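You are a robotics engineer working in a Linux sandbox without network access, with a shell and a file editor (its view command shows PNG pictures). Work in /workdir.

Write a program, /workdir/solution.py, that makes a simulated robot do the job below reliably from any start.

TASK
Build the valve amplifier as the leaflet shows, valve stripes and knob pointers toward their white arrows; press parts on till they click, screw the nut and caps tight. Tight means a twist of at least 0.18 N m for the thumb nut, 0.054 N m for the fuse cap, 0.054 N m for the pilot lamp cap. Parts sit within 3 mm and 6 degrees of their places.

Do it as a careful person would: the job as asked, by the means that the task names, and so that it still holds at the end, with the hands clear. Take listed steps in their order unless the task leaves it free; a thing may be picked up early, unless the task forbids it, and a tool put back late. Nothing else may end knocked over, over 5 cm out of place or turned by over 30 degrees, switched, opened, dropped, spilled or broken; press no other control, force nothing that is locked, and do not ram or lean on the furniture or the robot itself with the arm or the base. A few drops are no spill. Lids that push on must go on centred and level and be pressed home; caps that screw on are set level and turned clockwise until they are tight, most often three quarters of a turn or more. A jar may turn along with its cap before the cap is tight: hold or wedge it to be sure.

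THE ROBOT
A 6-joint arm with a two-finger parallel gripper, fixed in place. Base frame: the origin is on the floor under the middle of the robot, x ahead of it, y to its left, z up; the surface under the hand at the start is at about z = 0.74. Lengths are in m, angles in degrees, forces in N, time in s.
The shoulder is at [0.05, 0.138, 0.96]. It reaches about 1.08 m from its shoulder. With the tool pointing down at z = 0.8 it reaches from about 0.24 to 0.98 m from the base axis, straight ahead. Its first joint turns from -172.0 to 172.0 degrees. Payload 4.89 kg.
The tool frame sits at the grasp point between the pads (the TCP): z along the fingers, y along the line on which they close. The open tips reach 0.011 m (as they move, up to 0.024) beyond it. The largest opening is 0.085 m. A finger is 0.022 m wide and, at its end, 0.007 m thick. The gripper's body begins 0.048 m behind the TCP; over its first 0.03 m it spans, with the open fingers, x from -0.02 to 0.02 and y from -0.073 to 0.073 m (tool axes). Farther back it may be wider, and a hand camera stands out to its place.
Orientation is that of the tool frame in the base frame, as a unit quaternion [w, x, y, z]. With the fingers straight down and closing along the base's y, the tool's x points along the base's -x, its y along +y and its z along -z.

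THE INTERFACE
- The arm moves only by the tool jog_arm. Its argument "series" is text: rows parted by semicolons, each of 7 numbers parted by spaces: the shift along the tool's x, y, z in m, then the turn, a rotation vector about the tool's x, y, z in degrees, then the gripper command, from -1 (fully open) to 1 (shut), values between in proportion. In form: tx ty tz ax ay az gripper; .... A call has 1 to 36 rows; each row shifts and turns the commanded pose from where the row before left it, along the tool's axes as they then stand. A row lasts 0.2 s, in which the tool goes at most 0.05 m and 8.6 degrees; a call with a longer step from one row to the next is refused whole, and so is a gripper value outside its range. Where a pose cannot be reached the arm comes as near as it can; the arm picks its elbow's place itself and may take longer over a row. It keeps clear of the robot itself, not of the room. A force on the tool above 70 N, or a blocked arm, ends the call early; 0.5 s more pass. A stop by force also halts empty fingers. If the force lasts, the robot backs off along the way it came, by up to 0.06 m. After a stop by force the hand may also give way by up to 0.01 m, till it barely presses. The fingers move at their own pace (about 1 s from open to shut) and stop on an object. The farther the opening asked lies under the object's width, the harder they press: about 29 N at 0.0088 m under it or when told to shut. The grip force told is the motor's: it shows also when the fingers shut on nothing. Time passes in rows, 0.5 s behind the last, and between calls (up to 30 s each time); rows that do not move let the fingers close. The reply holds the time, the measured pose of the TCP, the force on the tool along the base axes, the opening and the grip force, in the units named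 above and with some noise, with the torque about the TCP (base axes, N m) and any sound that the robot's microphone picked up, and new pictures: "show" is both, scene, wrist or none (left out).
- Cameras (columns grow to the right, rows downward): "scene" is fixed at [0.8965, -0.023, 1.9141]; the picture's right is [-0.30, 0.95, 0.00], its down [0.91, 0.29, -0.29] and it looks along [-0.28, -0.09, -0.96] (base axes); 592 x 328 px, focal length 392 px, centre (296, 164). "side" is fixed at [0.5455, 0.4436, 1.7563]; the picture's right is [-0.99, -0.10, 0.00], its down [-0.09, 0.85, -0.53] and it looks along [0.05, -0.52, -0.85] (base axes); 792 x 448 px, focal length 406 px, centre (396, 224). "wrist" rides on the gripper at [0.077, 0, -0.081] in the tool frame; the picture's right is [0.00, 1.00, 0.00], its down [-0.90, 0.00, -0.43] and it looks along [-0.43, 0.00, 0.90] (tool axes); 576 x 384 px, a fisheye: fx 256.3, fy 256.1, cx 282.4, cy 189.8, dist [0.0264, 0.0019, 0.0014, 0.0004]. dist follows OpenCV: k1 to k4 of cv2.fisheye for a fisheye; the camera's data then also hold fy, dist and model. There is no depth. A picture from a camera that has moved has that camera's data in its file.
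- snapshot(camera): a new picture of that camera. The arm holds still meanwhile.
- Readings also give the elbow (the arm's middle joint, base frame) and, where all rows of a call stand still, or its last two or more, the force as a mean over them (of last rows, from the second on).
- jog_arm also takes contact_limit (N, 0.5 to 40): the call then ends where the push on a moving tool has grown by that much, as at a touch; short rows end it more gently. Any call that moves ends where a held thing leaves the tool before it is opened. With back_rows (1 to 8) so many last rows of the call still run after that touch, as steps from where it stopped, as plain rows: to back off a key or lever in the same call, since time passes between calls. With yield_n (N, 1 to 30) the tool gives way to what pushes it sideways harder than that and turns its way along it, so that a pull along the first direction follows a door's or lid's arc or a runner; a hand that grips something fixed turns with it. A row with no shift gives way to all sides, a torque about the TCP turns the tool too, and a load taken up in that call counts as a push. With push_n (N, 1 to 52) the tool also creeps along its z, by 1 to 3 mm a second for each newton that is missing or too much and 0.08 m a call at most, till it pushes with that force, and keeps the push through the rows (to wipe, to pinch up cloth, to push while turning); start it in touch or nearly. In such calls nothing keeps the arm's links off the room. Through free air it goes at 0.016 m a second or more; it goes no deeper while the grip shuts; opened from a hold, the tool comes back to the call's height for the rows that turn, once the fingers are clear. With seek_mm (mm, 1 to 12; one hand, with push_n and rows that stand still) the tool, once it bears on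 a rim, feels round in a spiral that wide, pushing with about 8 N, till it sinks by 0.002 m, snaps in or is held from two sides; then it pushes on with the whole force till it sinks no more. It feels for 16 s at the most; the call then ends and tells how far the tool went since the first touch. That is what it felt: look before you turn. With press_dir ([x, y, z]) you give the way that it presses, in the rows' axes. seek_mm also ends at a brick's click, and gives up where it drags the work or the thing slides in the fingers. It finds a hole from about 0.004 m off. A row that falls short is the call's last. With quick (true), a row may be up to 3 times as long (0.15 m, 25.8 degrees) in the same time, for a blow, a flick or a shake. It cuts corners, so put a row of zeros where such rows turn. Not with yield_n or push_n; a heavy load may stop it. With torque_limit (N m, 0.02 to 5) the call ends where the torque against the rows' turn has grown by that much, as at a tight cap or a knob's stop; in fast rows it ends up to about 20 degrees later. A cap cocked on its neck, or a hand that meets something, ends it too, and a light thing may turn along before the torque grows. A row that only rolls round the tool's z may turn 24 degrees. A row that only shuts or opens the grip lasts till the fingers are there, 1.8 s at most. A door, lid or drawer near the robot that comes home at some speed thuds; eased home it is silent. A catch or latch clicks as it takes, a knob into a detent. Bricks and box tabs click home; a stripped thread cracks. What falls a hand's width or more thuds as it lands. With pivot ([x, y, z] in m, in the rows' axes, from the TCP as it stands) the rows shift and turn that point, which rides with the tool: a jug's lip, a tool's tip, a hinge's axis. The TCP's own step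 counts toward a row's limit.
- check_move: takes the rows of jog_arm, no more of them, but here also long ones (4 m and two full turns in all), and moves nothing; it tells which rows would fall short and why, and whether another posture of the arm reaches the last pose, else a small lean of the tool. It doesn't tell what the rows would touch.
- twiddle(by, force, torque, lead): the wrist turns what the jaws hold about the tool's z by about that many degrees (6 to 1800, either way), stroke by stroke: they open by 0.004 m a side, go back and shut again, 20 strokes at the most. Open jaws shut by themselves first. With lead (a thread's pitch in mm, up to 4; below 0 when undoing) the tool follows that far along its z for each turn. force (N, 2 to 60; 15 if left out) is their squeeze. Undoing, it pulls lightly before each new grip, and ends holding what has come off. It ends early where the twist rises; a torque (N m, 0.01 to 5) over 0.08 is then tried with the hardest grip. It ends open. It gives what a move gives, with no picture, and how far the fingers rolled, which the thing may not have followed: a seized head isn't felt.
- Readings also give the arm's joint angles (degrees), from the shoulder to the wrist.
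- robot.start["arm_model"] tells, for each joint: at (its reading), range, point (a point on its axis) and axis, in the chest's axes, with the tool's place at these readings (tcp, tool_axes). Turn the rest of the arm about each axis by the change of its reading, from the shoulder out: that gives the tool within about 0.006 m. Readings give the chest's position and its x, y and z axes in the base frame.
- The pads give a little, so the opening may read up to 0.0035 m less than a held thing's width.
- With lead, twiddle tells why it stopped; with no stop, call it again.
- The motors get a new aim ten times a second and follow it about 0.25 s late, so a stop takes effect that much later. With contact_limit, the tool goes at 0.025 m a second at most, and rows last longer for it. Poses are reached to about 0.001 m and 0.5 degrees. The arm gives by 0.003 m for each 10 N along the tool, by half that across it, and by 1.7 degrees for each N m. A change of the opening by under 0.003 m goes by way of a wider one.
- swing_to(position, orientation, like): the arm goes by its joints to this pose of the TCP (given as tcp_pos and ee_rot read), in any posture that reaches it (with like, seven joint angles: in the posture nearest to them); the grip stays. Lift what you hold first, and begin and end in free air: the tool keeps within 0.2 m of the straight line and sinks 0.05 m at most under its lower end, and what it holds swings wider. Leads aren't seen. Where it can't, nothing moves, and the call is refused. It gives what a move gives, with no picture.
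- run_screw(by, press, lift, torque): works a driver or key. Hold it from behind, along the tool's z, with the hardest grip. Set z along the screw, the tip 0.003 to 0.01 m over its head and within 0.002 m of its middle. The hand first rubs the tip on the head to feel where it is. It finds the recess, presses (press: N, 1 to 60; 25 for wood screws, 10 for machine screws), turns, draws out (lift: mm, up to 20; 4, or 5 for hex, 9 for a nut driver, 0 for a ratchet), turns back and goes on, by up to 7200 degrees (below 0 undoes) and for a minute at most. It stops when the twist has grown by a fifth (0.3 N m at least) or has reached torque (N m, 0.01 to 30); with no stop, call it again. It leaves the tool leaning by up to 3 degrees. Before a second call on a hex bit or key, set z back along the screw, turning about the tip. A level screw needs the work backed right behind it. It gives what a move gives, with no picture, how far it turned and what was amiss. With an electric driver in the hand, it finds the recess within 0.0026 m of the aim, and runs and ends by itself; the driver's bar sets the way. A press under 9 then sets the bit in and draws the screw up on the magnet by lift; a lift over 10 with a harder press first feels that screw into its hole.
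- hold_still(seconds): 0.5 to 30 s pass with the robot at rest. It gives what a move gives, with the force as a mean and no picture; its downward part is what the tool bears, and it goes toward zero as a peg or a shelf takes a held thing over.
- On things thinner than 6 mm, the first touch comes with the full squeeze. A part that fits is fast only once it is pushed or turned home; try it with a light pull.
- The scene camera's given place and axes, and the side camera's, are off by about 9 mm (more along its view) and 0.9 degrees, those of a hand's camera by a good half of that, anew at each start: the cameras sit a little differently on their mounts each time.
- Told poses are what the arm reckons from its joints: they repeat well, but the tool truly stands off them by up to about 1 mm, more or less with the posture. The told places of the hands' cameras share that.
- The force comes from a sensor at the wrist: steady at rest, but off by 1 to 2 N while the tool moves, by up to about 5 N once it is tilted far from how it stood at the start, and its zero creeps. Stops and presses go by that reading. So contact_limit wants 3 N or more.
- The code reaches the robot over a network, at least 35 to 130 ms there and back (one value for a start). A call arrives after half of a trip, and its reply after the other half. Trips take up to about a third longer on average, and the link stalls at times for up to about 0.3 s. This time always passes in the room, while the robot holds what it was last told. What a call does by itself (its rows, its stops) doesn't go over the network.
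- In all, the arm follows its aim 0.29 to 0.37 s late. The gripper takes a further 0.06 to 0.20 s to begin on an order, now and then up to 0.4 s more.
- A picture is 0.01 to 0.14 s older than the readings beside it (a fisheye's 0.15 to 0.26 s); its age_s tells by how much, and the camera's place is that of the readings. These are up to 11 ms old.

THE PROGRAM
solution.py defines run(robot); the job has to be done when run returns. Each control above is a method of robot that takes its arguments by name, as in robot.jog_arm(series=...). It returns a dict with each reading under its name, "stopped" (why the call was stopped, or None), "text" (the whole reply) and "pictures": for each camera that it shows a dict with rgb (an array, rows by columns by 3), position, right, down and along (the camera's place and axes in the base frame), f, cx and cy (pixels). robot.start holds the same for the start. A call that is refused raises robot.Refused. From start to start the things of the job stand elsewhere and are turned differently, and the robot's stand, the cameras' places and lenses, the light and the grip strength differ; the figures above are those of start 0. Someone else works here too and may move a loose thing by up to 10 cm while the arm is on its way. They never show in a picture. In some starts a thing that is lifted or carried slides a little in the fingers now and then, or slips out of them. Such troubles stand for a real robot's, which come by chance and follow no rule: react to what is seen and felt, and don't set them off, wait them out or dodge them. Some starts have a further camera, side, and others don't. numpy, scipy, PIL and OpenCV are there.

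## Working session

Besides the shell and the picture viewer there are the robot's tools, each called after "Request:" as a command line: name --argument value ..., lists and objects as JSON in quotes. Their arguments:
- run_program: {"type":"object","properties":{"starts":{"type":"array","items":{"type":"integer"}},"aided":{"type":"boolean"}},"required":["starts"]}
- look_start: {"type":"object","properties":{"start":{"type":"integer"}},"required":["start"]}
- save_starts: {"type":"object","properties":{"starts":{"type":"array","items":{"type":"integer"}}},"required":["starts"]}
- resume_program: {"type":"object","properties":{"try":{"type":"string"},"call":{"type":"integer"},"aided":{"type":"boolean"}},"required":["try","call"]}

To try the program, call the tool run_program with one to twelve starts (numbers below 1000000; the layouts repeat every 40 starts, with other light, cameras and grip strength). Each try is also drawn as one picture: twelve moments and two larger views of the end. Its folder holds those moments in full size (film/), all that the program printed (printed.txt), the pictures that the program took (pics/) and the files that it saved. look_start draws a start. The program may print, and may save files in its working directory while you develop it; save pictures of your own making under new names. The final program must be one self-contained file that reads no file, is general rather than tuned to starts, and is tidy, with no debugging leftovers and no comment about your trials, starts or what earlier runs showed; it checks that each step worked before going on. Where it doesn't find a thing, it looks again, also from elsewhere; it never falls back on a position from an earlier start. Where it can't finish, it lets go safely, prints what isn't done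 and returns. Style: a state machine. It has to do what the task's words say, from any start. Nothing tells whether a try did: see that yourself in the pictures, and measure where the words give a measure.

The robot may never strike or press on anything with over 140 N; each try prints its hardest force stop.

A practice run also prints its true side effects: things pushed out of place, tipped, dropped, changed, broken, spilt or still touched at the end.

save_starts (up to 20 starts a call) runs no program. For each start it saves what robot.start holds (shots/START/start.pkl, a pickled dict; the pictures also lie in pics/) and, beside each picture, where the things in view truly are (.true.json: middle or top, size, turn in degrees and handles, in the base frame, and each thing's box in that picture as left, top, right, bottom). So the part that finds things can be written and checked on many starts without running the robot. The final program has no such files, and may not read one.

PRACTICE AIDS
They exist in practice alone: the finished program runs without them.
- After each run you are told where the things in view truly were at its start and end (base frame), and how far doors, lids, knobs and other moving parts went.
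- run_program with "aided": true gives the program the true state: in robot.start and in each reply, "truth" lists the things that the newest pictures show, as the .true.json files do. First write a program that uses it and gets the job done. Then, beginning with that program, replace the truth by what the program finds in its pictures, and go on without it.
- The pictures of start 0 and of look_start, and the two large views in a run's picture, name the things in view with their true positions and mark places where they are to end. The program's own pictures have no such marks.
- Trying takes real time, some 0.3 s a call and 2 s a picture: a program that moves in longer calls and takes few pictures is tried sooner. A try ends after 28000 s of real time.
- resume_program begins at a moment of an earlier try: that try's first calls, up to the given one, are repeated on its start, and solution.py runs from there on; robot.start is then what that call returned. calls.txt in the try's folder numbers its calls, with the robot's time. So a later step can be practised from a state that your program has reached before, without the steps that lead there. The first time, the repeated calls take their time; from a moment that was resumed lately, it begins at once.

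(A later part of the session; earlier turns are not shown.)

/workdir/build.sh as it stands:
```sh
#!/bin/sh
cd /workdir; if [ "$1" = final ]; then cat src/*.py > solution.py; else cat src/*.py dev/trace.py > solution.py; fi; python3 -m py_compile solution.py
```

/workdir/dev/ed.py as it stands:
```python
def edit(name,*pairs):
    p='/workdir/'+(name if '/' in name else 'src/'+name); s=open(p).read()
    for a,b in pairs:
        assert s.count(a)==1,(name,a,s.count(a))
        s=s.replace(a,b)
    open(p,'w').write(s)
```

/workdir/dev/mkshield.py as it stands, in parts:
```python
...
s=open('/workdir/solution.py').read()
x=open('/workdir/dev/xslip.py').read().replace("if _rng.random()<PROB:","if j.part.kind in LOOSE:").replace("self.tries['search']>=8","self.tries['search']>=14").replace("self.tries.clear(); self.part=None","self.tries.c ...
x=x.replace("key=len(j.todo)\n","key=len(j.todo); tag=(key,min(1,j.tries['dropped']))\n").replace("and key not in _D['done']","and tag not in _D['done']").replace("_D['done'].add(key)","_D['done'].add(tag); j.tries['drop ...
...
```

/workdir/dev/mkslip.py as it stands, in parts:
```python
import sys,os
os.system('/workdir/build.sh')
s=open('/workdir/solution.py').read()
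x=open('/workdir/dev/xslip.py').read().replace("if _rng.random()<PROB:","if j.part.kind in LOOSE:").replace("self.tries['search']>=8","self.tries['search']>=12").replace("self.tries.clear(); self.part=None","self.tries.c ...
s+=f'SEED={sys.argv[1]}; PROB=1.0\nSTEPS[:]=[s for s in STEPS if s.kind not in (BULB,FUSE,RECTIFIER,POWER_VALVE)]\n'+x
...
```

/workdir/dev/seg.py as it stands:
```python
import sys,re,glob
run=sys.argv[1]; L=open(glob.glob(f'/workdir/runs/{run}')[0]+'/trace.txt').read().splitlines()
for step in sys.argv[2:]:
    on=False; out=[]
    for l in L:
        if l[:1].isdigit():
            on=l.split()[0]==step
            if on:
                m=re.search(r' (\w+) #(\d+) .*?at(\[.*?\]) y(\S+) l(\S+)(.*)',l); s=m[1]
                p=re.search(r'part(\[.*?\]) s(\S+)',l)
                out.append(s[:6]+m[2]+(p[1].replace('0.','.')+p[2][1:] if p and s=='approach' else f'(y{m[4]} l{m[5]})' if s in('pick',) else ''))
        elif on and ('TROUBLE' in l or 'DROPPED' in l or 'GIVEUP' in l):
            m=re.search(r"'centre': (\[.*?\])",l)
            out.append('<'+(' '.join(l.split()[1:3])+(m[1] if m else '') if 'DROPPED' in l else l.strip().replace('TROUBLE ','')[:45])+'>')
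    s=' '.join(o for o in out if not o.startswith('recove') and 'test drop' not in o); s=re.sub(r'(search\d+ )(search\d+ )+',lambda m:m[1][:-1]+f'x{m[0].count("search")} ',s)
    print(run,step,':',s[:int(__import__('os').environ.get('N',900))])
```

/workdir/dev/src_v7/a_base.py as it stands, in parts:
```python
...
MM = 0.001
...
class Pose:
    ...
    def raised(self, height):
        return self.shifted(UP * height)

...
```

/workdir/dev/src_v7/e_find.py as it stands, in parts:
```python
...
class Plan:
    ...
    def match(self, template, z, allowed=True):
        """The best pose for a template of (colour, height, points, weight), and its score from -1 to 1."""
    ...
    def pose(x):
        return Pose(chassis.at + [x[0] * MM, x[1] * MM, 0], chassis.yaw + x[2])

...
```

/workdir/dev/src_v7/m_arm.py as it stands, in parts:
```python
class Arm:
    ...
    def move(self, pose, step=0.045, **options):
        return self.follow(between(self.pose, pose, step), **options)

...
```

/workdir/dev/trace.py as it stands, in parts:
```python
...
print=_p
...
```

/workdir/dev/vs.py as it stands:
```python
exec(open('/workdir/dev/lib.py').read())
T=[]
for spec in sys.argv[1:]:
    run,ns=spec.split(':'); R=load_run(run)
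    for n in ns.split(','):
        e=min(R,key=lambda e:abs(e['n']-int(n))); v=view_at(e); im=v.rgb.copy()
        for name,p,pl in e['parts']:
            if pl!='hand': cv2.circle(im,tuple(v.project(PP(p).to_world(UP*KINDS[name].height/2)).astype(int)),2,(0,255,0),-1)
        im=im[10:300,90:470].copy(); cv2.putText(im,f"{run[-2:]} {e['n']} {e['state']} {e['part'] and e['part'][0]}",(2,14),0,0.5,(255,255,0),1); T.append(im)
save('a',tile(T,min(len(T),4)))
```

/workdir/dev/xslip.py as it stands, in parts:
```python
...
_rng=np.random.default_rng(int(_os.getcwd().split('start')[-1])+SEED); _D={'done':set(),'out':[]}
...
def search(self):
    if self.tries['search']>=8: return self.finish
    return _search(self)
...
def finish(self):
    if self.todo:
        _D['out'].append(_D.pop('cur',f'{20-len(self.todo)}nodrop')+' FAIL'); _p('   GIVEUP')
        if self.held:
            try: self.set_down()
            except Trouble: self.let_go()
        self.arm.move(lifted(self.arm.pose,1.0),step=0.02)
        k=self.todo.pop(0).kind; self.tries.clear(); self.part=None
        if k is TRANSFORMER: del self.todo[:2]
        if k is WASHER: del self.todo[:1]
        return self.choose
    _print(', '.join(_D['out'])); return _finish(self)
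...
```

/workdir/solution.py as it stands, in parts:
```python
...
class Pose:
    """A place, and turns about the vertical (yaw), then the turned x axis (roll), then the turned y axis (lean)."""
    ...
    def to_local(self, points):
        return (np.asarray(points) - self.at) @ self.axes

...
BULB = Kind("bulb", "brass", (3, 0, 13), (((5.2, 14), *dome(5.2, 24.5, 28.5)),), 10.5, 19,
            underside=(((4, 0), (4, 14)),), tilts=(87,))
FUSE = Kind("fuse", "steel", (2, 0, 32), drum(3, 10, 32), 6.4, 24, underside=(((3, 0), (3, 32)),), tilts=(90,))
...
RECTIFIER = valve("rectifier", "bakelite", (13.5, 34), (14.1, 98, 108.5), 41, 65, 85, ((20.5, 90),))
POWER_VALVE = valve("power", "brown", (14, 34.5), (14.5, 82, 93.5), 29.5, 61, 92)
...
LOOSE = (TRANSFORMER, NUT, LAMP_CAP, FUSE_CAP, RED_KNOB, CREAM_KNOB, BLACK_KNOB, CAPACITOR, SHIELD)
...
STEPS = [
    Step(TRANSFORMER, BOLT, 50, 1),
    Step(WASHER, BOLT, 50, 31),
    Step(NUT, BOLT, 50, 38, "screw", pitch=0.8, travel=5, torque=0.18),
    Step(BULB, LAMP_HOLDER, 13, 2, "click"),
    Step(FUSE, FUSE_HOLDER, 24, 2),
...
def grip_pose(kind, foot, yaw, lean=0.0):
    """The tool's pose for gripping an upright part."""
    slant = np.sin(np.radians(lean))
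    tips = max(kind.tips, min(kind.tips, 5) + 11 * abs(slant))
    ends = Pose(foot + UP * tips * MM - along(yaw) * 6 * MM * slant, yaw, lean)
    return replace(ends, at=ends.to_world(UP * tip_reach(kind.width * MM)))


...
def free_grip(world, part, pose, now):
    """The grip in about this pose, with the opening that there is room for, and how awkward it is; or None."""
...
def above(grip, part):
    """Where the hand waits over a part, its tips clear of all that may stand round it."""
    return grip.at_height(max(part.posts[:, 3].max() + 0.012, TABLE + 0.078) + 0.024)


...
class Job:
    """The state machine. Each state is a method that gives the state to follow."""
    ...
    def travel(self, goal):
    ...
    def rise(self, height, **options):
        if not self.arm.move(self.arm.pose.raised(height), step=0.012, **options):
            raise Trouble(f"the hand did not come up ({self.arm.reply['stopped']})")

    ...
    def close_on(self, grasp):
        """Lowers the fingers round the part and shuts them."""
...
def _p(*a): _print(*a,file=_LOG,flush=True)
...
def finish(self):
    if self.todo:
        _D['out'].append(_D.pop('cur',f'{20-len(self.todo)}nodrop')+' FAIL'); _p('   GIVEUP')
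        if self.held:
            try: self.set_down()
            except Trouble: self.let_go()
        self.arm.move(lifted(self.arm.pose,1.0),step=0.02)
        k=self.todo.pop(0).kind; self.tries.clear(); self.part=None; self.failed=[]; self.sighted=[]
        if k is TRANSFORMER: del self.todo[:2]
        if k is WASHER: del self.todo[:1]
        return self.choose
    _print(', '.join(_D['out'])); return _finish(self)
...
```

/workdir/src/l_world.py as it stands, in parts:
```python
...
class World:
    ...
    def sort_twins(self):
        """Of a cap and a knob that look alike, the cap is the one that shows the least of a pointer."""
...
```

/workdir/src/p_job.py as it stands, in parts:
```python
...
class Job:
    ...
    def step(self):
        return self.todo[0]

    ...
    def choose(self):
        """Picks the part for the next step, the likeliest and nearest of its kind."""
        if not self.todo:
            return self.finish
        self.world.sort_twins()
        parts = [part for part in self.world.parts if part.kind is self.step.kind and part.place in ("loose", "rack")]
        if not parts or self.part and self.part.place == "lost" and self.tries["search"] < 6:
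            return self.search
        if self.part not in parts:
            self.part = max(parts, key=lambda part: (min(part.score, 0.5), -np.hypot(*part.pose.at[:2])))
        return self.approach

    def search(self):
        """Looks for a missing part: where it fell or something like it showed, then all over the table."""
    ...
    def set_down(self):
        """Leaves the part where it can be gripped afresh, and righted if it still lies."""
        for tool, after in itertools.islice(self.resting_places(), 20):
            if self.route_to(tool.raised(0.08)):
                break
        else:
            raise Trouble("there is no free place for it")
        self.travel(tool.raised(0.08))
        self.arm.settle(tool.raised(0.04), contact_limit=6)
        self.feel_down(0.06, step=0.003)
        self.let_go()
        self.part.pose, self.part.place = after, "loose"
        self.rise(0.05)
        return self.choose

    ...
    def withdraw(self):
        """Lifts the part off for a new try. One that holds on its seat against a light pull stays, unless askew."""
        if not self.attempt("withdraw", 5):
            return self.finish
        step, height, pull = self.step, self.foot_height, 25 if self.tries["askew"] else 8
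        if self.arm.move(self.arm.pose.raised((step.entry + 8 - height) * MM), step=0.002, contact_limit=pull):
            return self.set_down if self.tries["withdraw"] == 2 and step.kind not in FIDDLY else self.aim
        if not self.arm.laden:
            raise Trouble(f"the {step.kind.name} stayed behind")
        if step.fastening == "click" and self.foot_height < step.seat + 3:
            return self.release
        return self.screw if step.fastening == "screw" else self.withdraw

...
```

Request:
run_program --starts '[91,58,66,41,49,60]' --aided true

```text
start 91: the program ran to its end; ended at 1330 s after 586 calls; force stops 0; side effects: none; picture: runs/043_start91/film.png
truly, at the start (base frame, m): amplifier chassis middle [0.678, -0.185, 0.793], turned -89.0 degrees; ring transformer middle [0.643, -0.401, 0.755], turned -90.0 degrees; clamping washer middle [0.51, 0.168, 0.773], turned -66.0 degrees; fuse middle [0.536, 0.109, 0.768], turned -66.0 degrees; rectifier valve middle [0.484, 0.227, 0.802], turned -46.0 degrees; power valve middle [0.572, 0.195, 0.794], turned -81.0 degrees; power valve middle [0.547, 0.254, 0.794], turned -36.0 degrees; small valve middle [0.624, 0.078, 0.783], turned -91.0 degrees; small valve middle [0.561, 0.051, 0.783], turned -56.0 degrees; valve shield middle [0.382, -0.587, 0.772], turned 167.0 degrees; valve shield middle [0.831, -0.684, 0.772], turned -92.0 degrees; can capacitor middle [0.54, -0.435, 0.765], turned -76.0 degrees; can capacitor middle [0.721, -0.562, 0.765], turned 77.0 degrees; red knob middle [0.503, -0.504, 0.75], turned -29.0 degrees; cream knob middle [0.49, -0.052, 0.75], turned -116.0 degrees; cream knob middle [0.848, -0.549, 0.75], turned 85.0 degrees
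truly, at the end (base frame, m): amplifier chassis middle [0.677, -0.185, 0.793], turned -88.0 degrees; ring transformer middle [0.732, -0.067, 0.812], turned -138.0 degrees; clamping washer middle [0.732, -0.068, 0.828], turned -139.0 degrees; fuse middle [0.536, 0.109, 0.768], turned -66.0 degrees; rectifier valve middle [0.484, 0.227, 0.802], turned -46.0 degrees; power valve middle [0.572, 0.195, 0.794], turned -81.0 degrees; power valve middle [0.547, 0.254, 0.794], turned -36.0 degrees; small valve middle [0.678, -0.309, 0.821], turned -89.0 degrees; small valve middle [0.676, -0.241, 0.821], turned -88.0 degrees; valve shield middle [0.676, -0.241, 0.829], turned 76.0 degrees; valve shield middle [0.678, -0.309, 0.829], turned -87.0 degrees; can capacitor middle [0.671, -0.117, 0.821], turned 37.0 degrees; can capacitor middle [0.675, -0.177, 0.821], turned 83.0 degrees; red knob middle [0.607, -0.132, 0.81], turned -89.0 degrees; cream knob middle [0.609, -0.192, 0.81], turned -88.0 degrees; cream knob middle [0.611, -0.252, 0.81], turned -88.0 degrees
5tran:7z74 ok, 7thum:? ok, 8lamp:? ok, 9fuse:? ok, 10red :0z10 ok, 11crea:0z10 ok, 12crea:0z10 ok, 13blac:? ok, 14capa:10z85 ok, 15capa:90z15 ok, 18shie:90z20 ok, 19shie:90z20 ok
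left 0 []

start 58: the program ran to its end; ended at 1642 s after 672 calls; force stops 0; side effects: none; picture: runs/043_start58/film.png
truly, at the start (base frame, m): amplifier chassis middle [0.557, -0.128, 0.793], turned 164.0 degrees; ring transformer middle [0.869, -0.465, 0.755], turned 43.0 degrees; clamping washer middle [0.684, 0.206, 0.773], turned -90.0 degrees; fuse middle [0.684, 0.142, 0.768], turned -90.0 degrees; rectifier valve middle [0.684, 0.27, 0.802], turned -70.0 degrees; power valve middle [0.752, 0.206, 0.794], turned -105.0 degrees; power valve middle [0.752, 0.27, 0.794], turned -60.0 degrees; small valve middle [0.752, 0.078, 0.783], turned -115.0 degrees; small valve middle [0.684, 0.078, 0.783], turned -80.0 degrees; valve shield middle [0.78, -0.545, 0.772], turned -14.0 degrees; valve shield middle [0.564, -0.458, 0.772], turned -178.0 degrees; can capacitor middle [0.52, -0.545, 0.765], turned 144.0 degrees; can capacitor middle [0.726, -0.474, 0.765], turned 130.0 degrees; red knob middle [0.634, -0.302, 0.75], turned 118.0 degrees; cream knob middle [0.653, -0.417, 0.75], turned -81.0 degrees; cream knob middle [0.78, -0.249, 0.75], turned -104.0 degrees
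truly, at the end (base frame, m): amplifier chassis middle [0.556, -0.128, 0.793], turned 164.0 degrees; ring transformer middle [0.652, -0.214, 0.812], turned 106.0 degrees; clamping washer middle [0.65, -0.215, 0.828], turned -153.0 degrees; fuse middle [0.684, 0.142, 0.768], turned -90.0 degrees; rectifier valve middle [0.684, 0.27, 0.802], turned -70.0 degrees; power valve middle [0.752, 0.206, 0.794], turned -105.0 degrees; power valve middle [0.752, 0.27, 0.794], turned -60.0 degrees; small valve middle [0.437, -0.093, 0.821], turned 164.0 degrees; small valve middle [0.502, -0.111, 0.821], turned 165.0 degrees; valve shield middle [0.437, -0.093, 0.829], turned 72.0 degrees; valve shield middle [0.502, -0.111, 0.829], turned -164.0 degrees; can capacitor middle [0.622, -0.142, 0.821], turned 144.0 degrees; can capacitor middle [0.564, -0.128, 0.821], turned 18.0 degrees; red knob middle [0.627, -0.077, 0.81], turned 163.0 degrees; cream knob middle [0.569, -0.061, 0.81], turned 165.0 degrees; cream knob middle [0.511, -0.045, 0.81], turned 164.0 degrees
5tran:0z15 ok, 7thum:? ok, 8lamp:? ok, 9fuse:? ok, 10red :0z10 ok, 11crea:95z12 ok, 12crea:0z71 ok, 13blac:0z10 ok, 14capa:0z82 ok, 15capa:26z86 ok, 18shie:90z20 ok, 19shie:90z20 ok
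left 0 []

start 66: the program ran to its end; ended at 2212 s after 850 calls; force stops 0; side effects: none; picture: runs/043_start66/film.png
truly, at the start (base frame, m): amplifier chassis middle [0.732, -0.055, 0.793], turned -90.0 degrees; ring transformer middle [0.642, -0.464, 0.755], turned 157.0 degrees; clamping washer middle [0.598, 0.312, 0.773], turned -112.0 degrees; rectifier valve middle [0.622, 0.371, 0.802], turned -92.0 degrees; power valve middle [0.661, 0.286, 0.794], turned -127.0 degrees; power valve middle [0.685, 0.345, 0.794], turned -82.0 degrees; small valve middle [0.612, 0.167, 0.783], turned -137.0 degrees; small valve middle [0.55, 0.193, 0.783], turned -102.0 degrees; valve shield middle [0.66, -0.377, 0.772], turned 150.0 degrees; valve shield middle [0.725, -0.485, 0.772], turned 117.0 degrees; can capacitor middle [0.566, -0.113, 0.765], turned -149.0 degrees; can capacitor middle [0.809, -0.544, 0.765], turned 166.0 degrees; red knob middle [0.667, -0.293, 0.75], turned 5.0 degrees; cream knob middle [0.487, -0.478, 0.75], turned -85.0 degrees; cream knob middle [0.77, -0.297, 0.75], turned 147.0 degrees; black knob middle [0.565, -0.343, 0.75], turned 22.0 degrees
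truly, at the end (base frame, m): amplifier chassis middle [0.731, -0.054, 0.793], turned -90.0 degrees; ring transformer middle [0.791, 0.06, 0.812], turned 45.0 degrees; clamping washer middle [0.791, 0.06, 0.828], turned -71.0 degrees; fuse middle [0.574, 0.252, 0.768], turned -112.0 degrees; rectifier valve middle [0.622, 0.371, 0.802], turned -92.0 degrees; power valve middle [0.661, 0.286, 0.794], turned -127.0 degrees; power valve middle [0.685, 0.345, 0.794], turned -82.0 degrees; small valve middle [0.728, -0.178, 0.821], turned -90.0 degrees; small valve middle [0.729, -0.11, 0.821], turned -90.0 degrees; valve shield middle [0.729, -0.11, 0.829], turned 165.0 degrees; valve shield middle [0.728, -0.178, 0.829], turned 100.0 degrees; can capacitor middle [0.728, 0.014, 0.821], turned 118.0 degrees; can capacitor middle [0.729, -0.046, 0.821], turned 165.0 degrees; red knob middle [0.664, 0.001, 0.81], turned -91.0 degrees; cream knob middle [0.663, -0.059, 0.81], turned -90.0 degrees; cream knob middle [0.663, -0.119, 0.81], turned -88.0 degrees
5tran:93z86 ok, 7thum:? ok, 8lamp:? FAIL, 9fuse:? ok, 10red :0z10 ok, 11crea:0z10 ok, 12crea:0z71 ok, 13blac:0z71 ok, 14capa:90z71 ok, 15capa:90z15 ok, 18shie:90z20 ok, 19shie:90z20 ok
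left 0 []

start 41: the program ran to its end; ended at 1439 s after 571 calls; force stops 0; side effects: none; picture: runs/043_start41/film.png
truly, at the start (base frame, m): amplifier chassis middle [0.721, 0.012, 0.793], turned 170.0 degrees; ring transformer middle [0.787, -0.233, 0.755], turned -99.0 degrees; clamping washer middle [0.665, 0.357, 0.773], turned -108.0 degrees; rectifier valve middle [0.685, 0.418, 0.802], turned -88.0 degrees; power valve middle [0.73, 0.336, 0.794], turned -123.0 degrees; power valve middle [0.749, 0.397, 0.794], turned -78.0 degrees; small valve middle [0.69, 0.215, 0.783], turned -133.0 degrees; small valve middle [0.625, 0.235, 0.783], turned -98.0 degrees; valve shield middle [0.956, -0.534, 0.772], turned -173.0 degrees; valve shield middle [0.66, -0.36, 0.772], turned 108.0 degrees; can capacitor middle [0.704, -0.451, 0.765], turned 61.0 degrees; can capacitor middle [0.757, -0.533, 0.765], turned 45.0 degrees; red knob middle [0.635, -0.205, 0.75], turned 62.0 degrees; cream knob middle [0.886, -0.177, 0.75], turned 104.0 degrees; cream knob middle [0.803, -0.33, 0.75], turned -19.0 degrees; black knob middle [0.709, -0.221, 0.75], turned -28.0 degrees
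truly, at the end (base frame, m): amplifier chassis middle [0.719, 0.013, 0.793], turned 170.0 degrees; ring transformer middle [0.542, -0.158, 0.768], turned 166.0 degrees; clamping washer middle [0.665, 0.357, 0.773], turned -108.0 degrees; fuse middle [0.645, 0.296, 0.768], turned -108.0 degrees; rectifier valve middle [0.685, 0.418, 0.802], turned -88.0 degrees; power valve middle [0.73, 0.336, 0.794], turned -123.0 degrees; power valve middle [0.749, 0.397, 0.794], turned -78.0 degrees; small valve middle [0.598, 0.036, 0.821], turned 170.0 degrees; small valve middle [0.665, 0.024, 0.821], turned 170.0 degrees; valve shield middle [0.598, 0.036, 0.829], turned 108.0 degrees; valve shield middle [0.665, 0.024, 0.829], turned 120.0 degrees; can capacitor middle [0.787, 0.005, 0.821], turned -175.0 degrees; can capacitor middle [0.728, 0.013, 0.821], turned 43.0 degrees; red knob middle [0.785, 0.07, 0.81], turned 171.0 degrees; cream knob middle [0.667, 0.091, 0.81], turned 171.0 degrees; cream knob middle [0.726, 0.081, 0.81], turned 170.0 degrees
5tran:0z15 FAIL, 8lamp:? ok, 9fuse:? ok, 10red :0z66 ok, 11crea:0z66 ok, 12crea:0z78 ok, 13blac:0z10 ok, 14capa:90z15 ok, 15capa:0z82 ok, 18shie:0z32 ok, 19shie:? ok
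left 0 []

start 49: the program ran to its end; ended at 1503 s after 648 calls; force stops 1, the hardest at 70 N; side effects: none; picture: runs/043_start49/film.png
truly, at the start (base frame, m): amplifier chassis middle [0.534, -0.23, 0.793], turned -167.0 degrees; ring transformer middle [0.339, -0.479, 0.755], turned -97.0 degrees; clamping washer middle [0.554, 0.083, 0.773], turned -83.0 degrees; fuse middle [0.562, 0.019, 0.768], turned -83.0 degrees; rectifier valve middle [0.547, 0.146, 0.802], turned -63.0 degrees; power valve middle [0.622, 0.091, 0.794], turned -98.0 degrees; power valve middle [0.614, 0.154, 0.794], turned -53.0 degrees; small valve middle [0.637, -0.037, 0.783], turned -108.0 degrees; small valve middle [0.569, -0.045, 0.783], turned -73.0 degrees; valve shield middle [0.721, -0.477, 0.772], turned 79.0 degrees; valve shield middle [0.408, -0.65, 0.772], turned 20.0 degrees; can capacitor middle [0.644, -0.402, 0.765], turned 75.0 degrees; can capacitor middle [0.517, -0.441, 0.765], turned -43.0 degrees; red knob middle [0.428, -0.512, 0.75], turned 156.0 degrees; cream knob middle [0.534, -0.549, 0.75], turned -167.0 degrees; cream knob middle [0.56, -0.617, 0.75], turned -149.0 degrees
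truly, at the end (base frame, m): amplifier chassis middle [0.533, -0.229, 0.793], turned -167.0 degrees; ring transformer middle [0.659, -0.261, 0.812], turned 56.0 degrees; clamping washer middle [0.658, -0.261, 0.828], turned -132.0 degrees; fuse middle [0.562, 0.019, 0.768], turned -83.0 degrees; rectifier valve middle [0.547, 0.146, 0.802], turned -63.0 degrees; power valve middle [0.622, 0.091, 0.794], turned -98.0 degrees; power valve middle [0.614, 0.154, 0.794], turned -53.0 degrees; small valve middle [0.412, -0.254, 0.821], turned -167.0 degrees; small valve middle [0.478, -0.239, 0.821], turned -168.0 degrees; valve shield middle [0.412, -0.254, 0.829], turned 13.0 degrees; valve shield middle [0.478, -0.239, 0.829], turned 40.0 degrees; can capacitor middle [0.541, -0.225, 0.821], turned 84.0 degrees; can capacitor middle [0.599, -0.21, 0.821], turned -38.0 degrees; red knob middle [0.572, -0.151, 0.81], turned -168.0 degrees; cream knob middle [0.514, -0.164, 0.81], turned -167.0 degrees; cream knob middle [0.455, -0.177, 0.81], turned -168.0 degrees
5tran:180z15 ok, 7thum:? ok, 8lamp:? ok, 9fuse:? ok, 10red :20z77 ok, 11crea:0z71 ok, 12crea:10z68 ok, 13blac:? ok, 14capa:0z25 ok, 15capa:97z74 ok, 18shie:90z20 ok, 19shie:90z20 ok
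left 0 []

start 60: the program ran to its end; ended at 1756 s after 731 calls; force stops 0; side effects: none; picture: runs/043_start60/film.png
truly, at the start (base frame, m): amplifier chassis middle [0.725, -0.009, 0.793], turned -178.0 degrees; ring transformer middle [0.635, -0.174, 0.755], turned -179.0 degrees; clamping washer middle [0.703, 0.292, 0.773], turned -89.0 degrees; fuse middle [0.705, 0.228, 0.768], turned -89.0 degrees; rectifier valve middle [0.702, 0.356, 0.802], turned -69.0 degrees; power valve middle [0.771, 0.294, 0.794], turned -104.0 degrees; power valve middle [0.77, 0.358, 0.794], turned -59.0 degrees; small valve middle [0.775, 0.166, 0.783], turned -114.0 degrees; small valve middle [0.707, 0.164, 0.783], turned -79.0 degrees; valve shield middle [0.472, -0.37, 0.772], turned -36.0 degrees; valve shield middle [0.67, -0.264, 0.772], turned -78.0 degrees; can capacitor middle [0.828, -0.382, 0.765], turned 157.0 degrees; can capacitor middle [0.74, -0.57, 0.765], turned -140.0 degrees; red knob middle [0.761, -0.295, 0.75], turned 169.0 degrees; cream knob middle [0.635, -0.355, 0.75], turned -36.0 degrees; cream knob middle [0.868, -0.522, 0.75], turned -91.0 degrees
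truly, at the end (base frame, m): amplifier chassis middle [0.725, -0.009, 0.793], turned -178.0 degrees; ring transformer middle [0.843, -0.062, 0.812], turned 107.0 degrees; clamping washer middle [0.842, -0.063, 0.828], turned -85.0 degrees; fuse middle [0.705, 0.228, 0.768], turned -89.0 degrees; rectifier valve middle [0.702, 0.356, 0.802], turned -69.0 degrees; power valve middle [0.771, 0.294, 0.794], turned -104.0 degrees; power valve middle [0.77, 0.358, 0.794], turned -59.0 degrees; small valve middle [0.601, -0.012, 0.821], turned -177.0 degrees; small valve middle [0.669, -0.009, 0.821], turned -178.0 degrees; valve shield middle [0.669, -0.009, 0.829], turned -84.0 degrees; valve shield middle [0.601, -0.012, 0.829], turned -151.0 degrees; can capacitor middle [0.793, -0.002, 0.821], turned -172.0 degrees; can capacitor middle [0.733, -0.007, 0.821], turned -100.0 degrees; red knob middle [0.777, 0.061, 0.81], turned -178.0 degrees; cream knob middle [0.717, 0.059, 0.81], turned -177.0 degrees; cream knob middle [0.657, 0.057, 0.81], turned -178.0 degrees
5tran:0z72 ok, 7thum:? ok, 8lamp:? ok, 9fuse:? ok, 10red :95z12 ok, 11crea:180z10 ok, 12crea:0z66 ok, 13blac:0z10 ok, 14capa:90z15 ok, 15capa:90z15 ok, 18shie:90z20 ok, 19shie:90z20 ok
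left 0 []
```

```bash
cd /workdir && N=2200 python3 dev/seg.py 043_start41 5; N=2000 python3 dev/seg.py 043_start66 8; grep -n -B9 -A3 -i 'force on the tool\|70 N\|too high\|above' runs/043_start49/trace.txt | cut -c1-170 | head -30
```

```text
043_start41 5 : survey0 calibr13 take_s29 approa29[.784 -.232 .740].80 pick31(y110 l-0) aim35 <5tran:0z15 {'name':[0.781, -0.234, 0.755]> search40 approa42[.780 -.234 .740].77 pick44(y-16 l0) aim50 aim52 insert54 withdr61 withdr62 withdr63 withdr64 withdr65 withdr66 finish66 <GIVEUP>
043_start66 8 : approa117[.875 -.441 .740].63 pick119(y2 l-12) set_do124 approa129[.545 -.235 .740].64 pick131(y12 l0) aim137 <8lamp:? None> search142 approa144[.659 -.290 .768].24 approa146[.663 -.298 .768].41 approa148[.666 -.293 .768].52 pick150(y-0 l-45) set_do156 approa161[.555 -.245 .754].26 pick163(y-45 l-45) set_do167 approa174[.520 -.225 .740].41 pick176(y-48 l0) aim182 aim184 insert186 withdr195 aim196 insert198 withdr207 set_do208 approa215[.545 .060 .740].64 pick217(y42 l0) aim223 aim225 insert227 withdr236 aim237 insert239 withdr247 aim248 insert250 withdr257 aim258 insert260 withdr268 finish268 <GIVEUP>
614-      down 71.8 went[0.2 0.0 -73.1]
615-19 shield set_down #615 t1422 r1020 at[0.607 -0.495 0.800] y-121 l45 w38.8 h-5.4 held[-31.6 0.0 -44.4]
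616-      settle n1 e[0.2 -0.0 -0.7] 0.1 0.1
617-      #618 jog F[2.0 -1.6 1.4] w38.8 h-55.7 row 16: touch 
618-      down 60.0 went[-0.1 -0.3 -39.3]
619-19 shield approach #620 t1436 r1029 at[0.605 -0.487 0.845] y-121 l-44 w47.6 part[0.600 -0.495 0.740] s0.48
620-19 shield pick #622 t1441 r1034 at[0.600 -0.495 0.842] y-121 l0 w55.6 part[0.599 -0.495 0.740] s0.81
621-      settle n1 e[0.1 -0.1 0.6] 0.0 -0.1
622-      down 39.9 went[-0.4 0.1 -40.6]
623:      #626 jog F[1.0 -0.2 1.0] w25.7 h-29.7 row 4: the force on the tool passed its limit at 70 N (the readings are from after the stop) 
624:   TROUBLE the hand did not come up (stopped in row 4: the force on the tool passed its limit at 70 N (the readings are from after the stop); the commanded pose is no
625-19 shield recover #626 t1451 r1038 at[0.600 -0.496 0.829] y-121 l-0 w25.7 h-29.7 held[-0.1 0.0 -62.2]
626-19 shield search #628 t1454 r1039 at[0.600 -0.495 0.900] y-121 l-0 w33.7
627-19 shield approach #630 t1459 r1043 at[0.569 -0.470 0.990] y-40 l-0 w85.2 part[0.600 -0.496 0.740] s0.68
```

```bash
cd /workdir && awk '/^[0-9]/{on=($1==5)} on' runs/043_start41/trace.txt | grep -v 'settle' | cut -c1-190 | sed -n '14,48p'; python3 dev/vs.py 043_start41:44,52,54 043_start49:622,630 043_start66:176,186,217; sed -n 628,640p runs/043_start49/trace.txt | cut -c1-150
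```

```text
5 transformer pick #44 t122 r125 at[0.779 -0.233 0.842] y-16 l0 w74.4 part[0.780 -0.233 0.740] s0.72
      down 74.1 went[-0.1 -0.3 -72.8]
5 transformer aim #50 t135 r130 at[0.779 -0.234 0.798] y-16 l0 w57.3 h-26.7 held[0.0 0.0 -28.9]
      measure_held d[-2.2 -0.2 0.0] yaw0.0 lean0.0,0.0 s0.18
      measure_held d[-0.6 -0.1 -3.7] yaw0.0 lean0.0,0.0 s0.23
      measure_held d[9.3 -0.0 -8.6] yaw0.0 lean9.0,0.0 s0.42
      relocate d[0.2 -0.0 0.0] yaw0.01
5 transformer aim #52 t141 r136 at[0.822 -0.067 0.896] y-107 l-1 w56.8 h63.0 held[9.3 -0.0 -37.5]
      measure_held d[2.0 -0.0 0.0] yaw0.0 lean0.0,0.0 s0.16
      measure_held d[-0.7 0.5 9.1] yaw0.0 lean0.0,0.0 s0.45
      measure_held d[0.5 0.1 8.7] yaw0.0 lean-2.2,0.0 s0.45
      relocate d[0.1 -0.1 0.0] yaw0.01
5 transformer insert #54 t145 r139 at[0.828 -0.049 0.895] y-107 l-9 w56.3 h72.8 held[10.1 0.5 -28.4]
      #55 jog F[0.7 -0.6 -1.6] w56.3 h72.5 row 3: touch 
      #56 jog F[1.2 -0.2 -2.0] w56.3 h72.5 row 4: touch 
      down 75.5 went[-0.6 -0.2 0.0]
      #57 jog F[0.4 -0.4 -1.9] w56.3 h72.5 row 4: touch 
      down 75.5 went[0.0 0.0 0.0]
      #58 jog seek F[-1.5 -1.0 4.7] w56.3 h71.2  touch=[-0.0014, 0.0025, -0.0013]
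      #59 jog F[1.8 -0.2 -1.9] w56.3 h71.1 row 4: touch 
      down 74.2 went[-0.1 0.2 0.0]
      #60 jog seek F[-1.6 -0.9 4.7] w56.0 h70.8  touch=[-0.0047, 0.0022, -0.0005]
      #61 jog F[1.3 0.3 -0.9] w56.0 h70.5 row 4: touch 
      down 73.8 went[0.3 1.0 -0.3]
5 transformer withdraw #61 t186 r168 at[0.822 -0.042 0.893] y-106 l-9 w56.0 h70.5 held[10.1 0.5 -28.4]
      #62 jog F[0.7 -0.3 -1.9] w56.0 h70.6 row 4: touch 
5 transformer withdraw #62 t188 r169 at[0.822 -0.042 0.893] y-106 l-8 w56.0 h70.6 held[10.1 0.5 -28.4]
      #63 jog F[0.4 -0.1 -2.1] w56.0 h70.5 row 5: touch 
5 transformer withdraw #63 t189 r170 at[0.822 -0.042 0.893] y-106 l-8 w56.0 h70.5 held[10.1 0.5 -28.4]
      #64 jog F[0.9 -0.1 -1.7] w56.0 h70.5 row 4: touch 
5 transformer withdraw #64 t190 r171 at[0.822 -0.042 0.893] y-106 l-8 w56.0 h70.5 held[10.1 0.5 -28.4]
      #65 jog F[0.6 -0.5 -1.7] w56.0 h70.5 row 5: touch 
5 transformer withdraw #65 t192 r172 at[0.822 -0.042 0.893] y-106 l-8 w56.0 h70.5 held[10.1 0.5 -28.4]
      #66 jog F[1.0 -0.6 -1.6] w56.0 h70.5 row 4: touch 
5 transformer withdraw #66 t193 r173 at[0.822 -0.042 0.893] y-106 l-8 w56.0 h70.5 held[10.1 0.5 -28.4]
19 shield pick #632 t1465 r1049 at[0.600 -0.495 0.841] y-40 l0 w55.3 part[0.600 -0.496 0.740] s0.68
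      settle n1 e[-0.2 -0.2 0.3] -0.0 -0.3
      down 39.6 went[0.3 -0.1 -40.0]
19 shield aim #636 t1475 r1053 at[0.601 -0.496 0.832] y-40 l-0 w39.6 h-26.6 held[-0.5 0.0 -62.6]
      measure_held d[0.1 -0.2 0.0] yaw0.0 lean0.0,0.0 s0.71
      measure_held d[0.1 -0.2 0.0] yaw0.0 lean0.0,0.0 s0.71
      measure_held d[1.0 -0.0 -0.6] yaw0.0 lean-0.4,0.0 s0.69
      relocate d[0.2 -0.6 0.0] yaw0.02
19 shield insert #638 t1481 r1057 at[0.411 -0.255 0.936] y-40 l-0 w39.6 h77.5 held[-0.5 -0.2 -62.6]
      settle n3 e[-0.3 0.5 0.3] -0.0 0.3
      #643 jog F[1.4 -0.9 -1.8] w39.6 h0.1 row 16: touch heard=snap
      down 70.8 went[-0.1 -0.2 -67.2]
19 shield press #643 t1493 r1064 at[0.412 -0.254 0.859] y-40 l-0 w39.6 h0.1 held[-0.5 -0.2 -62.6]
```

View /workdir/v/a.png

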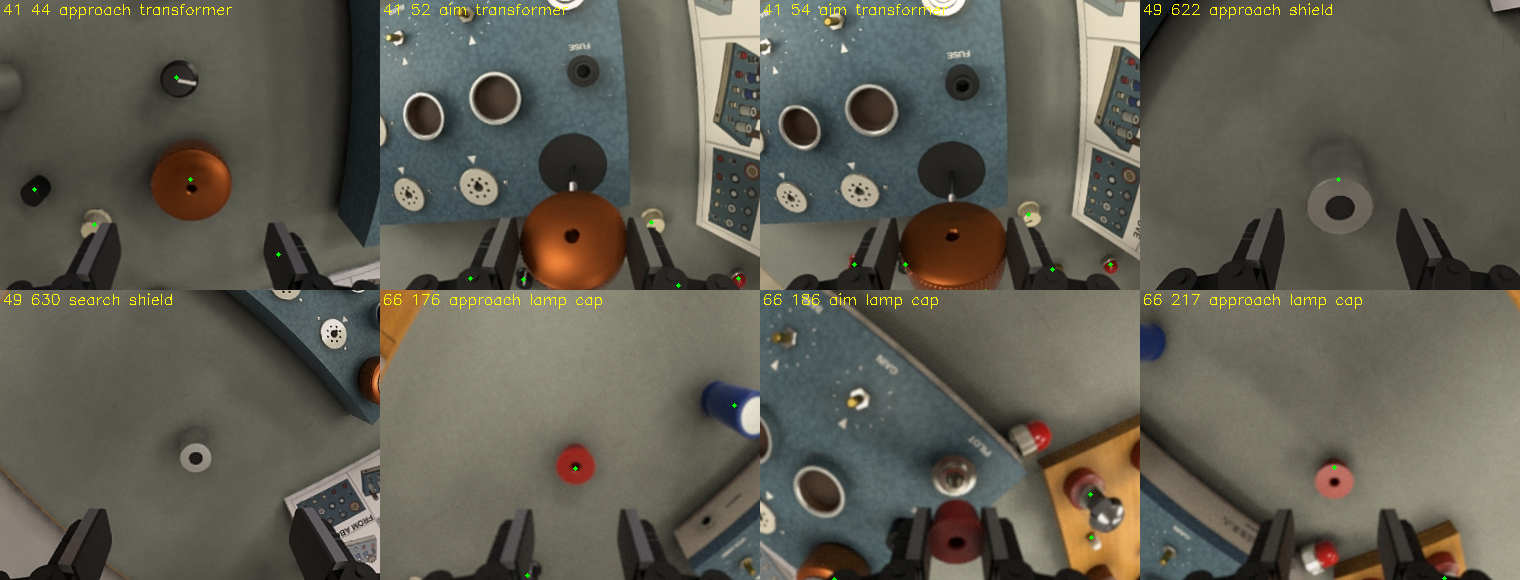

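```bash
cd /workdir && python3 - <<'E'
import glob,re,collections
rows=[]
for d in sorted(glob.glob('runs/0[34]*_*')):
    try: L=open(d+'/trace.txt').read().splitlines()
    except: continue
    S=[l for l in L if l[:1].isdigit()]
    for i,l in enumerate(S):
        m=re.match(r'(\d+) (.*?) insert #(\d+).* l(-?\d+) w',l)
        if m and abs(int(m[4]))>=4:
            rows.append((abs(int(m[4])),d[5:8]+'/'+d.split('start')[1],m[2],re.search(r'(\w+) #',S[i+1])[1]))
for a in sorted(set(r[0] for r in rows)):
    print(a,collections.Counter((r[2],r[3]) for r in rows if r[0]==a).most_common())
E
grep -c 'passed its limit' runs/0[34]*/trace.txt | grep -v ':0'
```

```text
4 [(('shield', 'withdraw'), 1), (('transformer', 'release'), 1)]
5 [(('cream knob', 'press'), 1)]
7 [(('fuse cap', 'screw'), 1)]
8 [(('thumb nut', 'screw'), 1)]
9 [(('shield', 'withdraw'), 1), (('transformer', 'withdraw'), 1), (('thumb nut', 'screw'), 1)]
10 [(('fuse cap', 'withdraw'), 5), (('capacitor', 'press'), 1)]
11 [(('red knob', 'press'), 2), (('transformer', 'release'), 1)]
runs/043_start49/trace.txt:2
```

```bash
cd /workdir && python3 - <<'E'
exec(open('/workdir/dev/ed.py').read())
edit('p_job.py',
('''        self.world.sort_twins()
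        parts = [part for part in self.world.parts if part.kind is self.step.kind and part.place in ("loose", "rack")]
        if not parts or self.part and self.part.place == "lost" and self.tries["search"] < 6:
            return self.search
''','''        if self.part and self.part.place == "lost" and self.tries["search"] < 6:
            return self.search
        self.world.sort_twins()
        parts = [part for part in self.world.parts if part.kind is self.step.kind and part.place in ("loose", "rack")]
        if not parts:
            return self.search
'''),
('''        step, height, pull = self.step, self.foot_height, 25 if self.tries["askew"] else 8
        if self.arm.move(self.arm.pose.raised((step.entry + 8 - height) * MM), step=0.002, contact_limit=pull):
''','''        step, pull = self.step, 25 if self.tries["askew"] else 8
        clear = self.arm.pose.raised(max(step.entry + 8 - self.foot_height, 12) * MM)
        if self.arm.move(clear, step=0.002, contact_limit=pull):
'''),
('''        self.part.pose, self.part.place = after, "loose"
''','''        self.part.pose, self.part.place = after, "loose"
        self.part.fallen |= self.tries["withdraw"] + self.tries["recover"] > 0   # it may have hung askew, and topple
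'''))
E
awk 'length>120{print FILENAME": "FNR}' src/*.py; cat dev/xskew.py | head -30; sed -n 1,12p dev/x1.py
```

```text
_plan=plan_grasp; _SK={}; _DONE=set()
def plan_grasp(world,part,step,now,failed):
    key=len(_ST['job'].todo)
    if part.pose.lean%180 and key not in _DONE and not failed:
        sk=_SK.setdefault(key,int(_rng.choice([30,-45,45]+[90,90,-75,60]*(part.kind.mark!='stripe'))))
        g=min(rescue_grips(world,part,now,(sk,)),key=lambda p:p[1],default=None)
        if g: return g[0]
    return _plan(world,part,step,now,failed)
_pick=Job.pick
def pick(self):
    key=len(self.todo)
    if self.grasp.tilt and key in _SK and key not in _DONE:
        _DONE.add(key); _D['cur']=_D.get('cur','')+f'/sk{_SK[key]}'; _p('   SKEW',_SK[key],self.part.kind.name)
    return _pick(self)
Job.pick=pick

def run(robot):
    arm=Arm(robot); arm.opening=arm.width
    def prove(limit,n=8,by=4.0):
        arm.move(replace(arm.pose,yaw=arm.reply['joint angles'][0]-60))
        arm.grip(0); t1=arm.reply['torque'][2]; y=arm.pose.yaw
        arm.send([[0,0,0,0,0,by]]*n+[[0]*6]*2,torque_limit=limit)
        print('prove',limit,'tz',t1,arm.reply['torque'][2],'turned %.1f'%(arm.pose.yaw-y),'grip',arm.reply['grasp_force'],'w',arm.width,(arm.reply['stopped'] or '')[:90])
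        arm.grip(0.036)
    t=arm.reply['clock']
    arm.call('twiddle',by=1080,force=15,torque=0.2,lead=0.8); r=arm.reply; arm.opening=arm.width
    print(r['clock']-t,r['stopped'],r.get('fingers rolled'),r.get('strokes'))
```

```bash
cd /workdir && cat > dev/xswing.py <<'E'

_SW=set(); _pick0=Job.pick
def pick(self):
    key=len(self.todo); part=self.part
    if key in _SW or not self.grasp.direct or part.kind not in LOOSE: return _pick0(self)
    _SW.add(key); lean=float(_rng.choice([18,-18,28,-28,40,-40])); g=self.grasp
    f=free_grip(self.world,part,grip_pose(part.kind,part.pose.at,g.pose.yaw,lean),self.arm.pose)
    if not f: return _pick0(self)
    self.travel(above(f[0].pose,part)); self.close_on(f[0])
    self.held=Pose(g.pose.to_local(part.pose.at)*[1,0,1])
    _D['cur']=f"{20-key}{part.kind.name[:4]}:sw{lean:.0f}"; _p('   DROPPED',_D['cur'],"'centre': [0]")
    self.rise(0.04)
    return self.aim
Job.pick=pick
E
cat > dev/mkswing.py <<'E'
import sys,os
os.system('/workdir/build.sh')
s=open('/workdir/solution.py').read()
x=open('/workdir/dev/xslip.py').read().replace("self.tries['search']>=8","self.tries['search']>=14").replace("self.tries.clear(); self.part=None","self.tries.clear(); self.part=None; self.failed=[]; self.sighted=[]")
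s+=f'SEED={sys.argv[1]}; PROB=0.0\nSTEPS[:]=[s for s in STEPS if s.kind not in (BULB,FUSE,RECTIFIER,POWER_VALVE)]\n'+x+open('/workdir/dev/xswing.py').read()
open('/workdir/solution.py','w').write(s)
E
python3 dev/mkswing.py 3 && python3 -m py_compile solution.py
```

```text
(no output)
```

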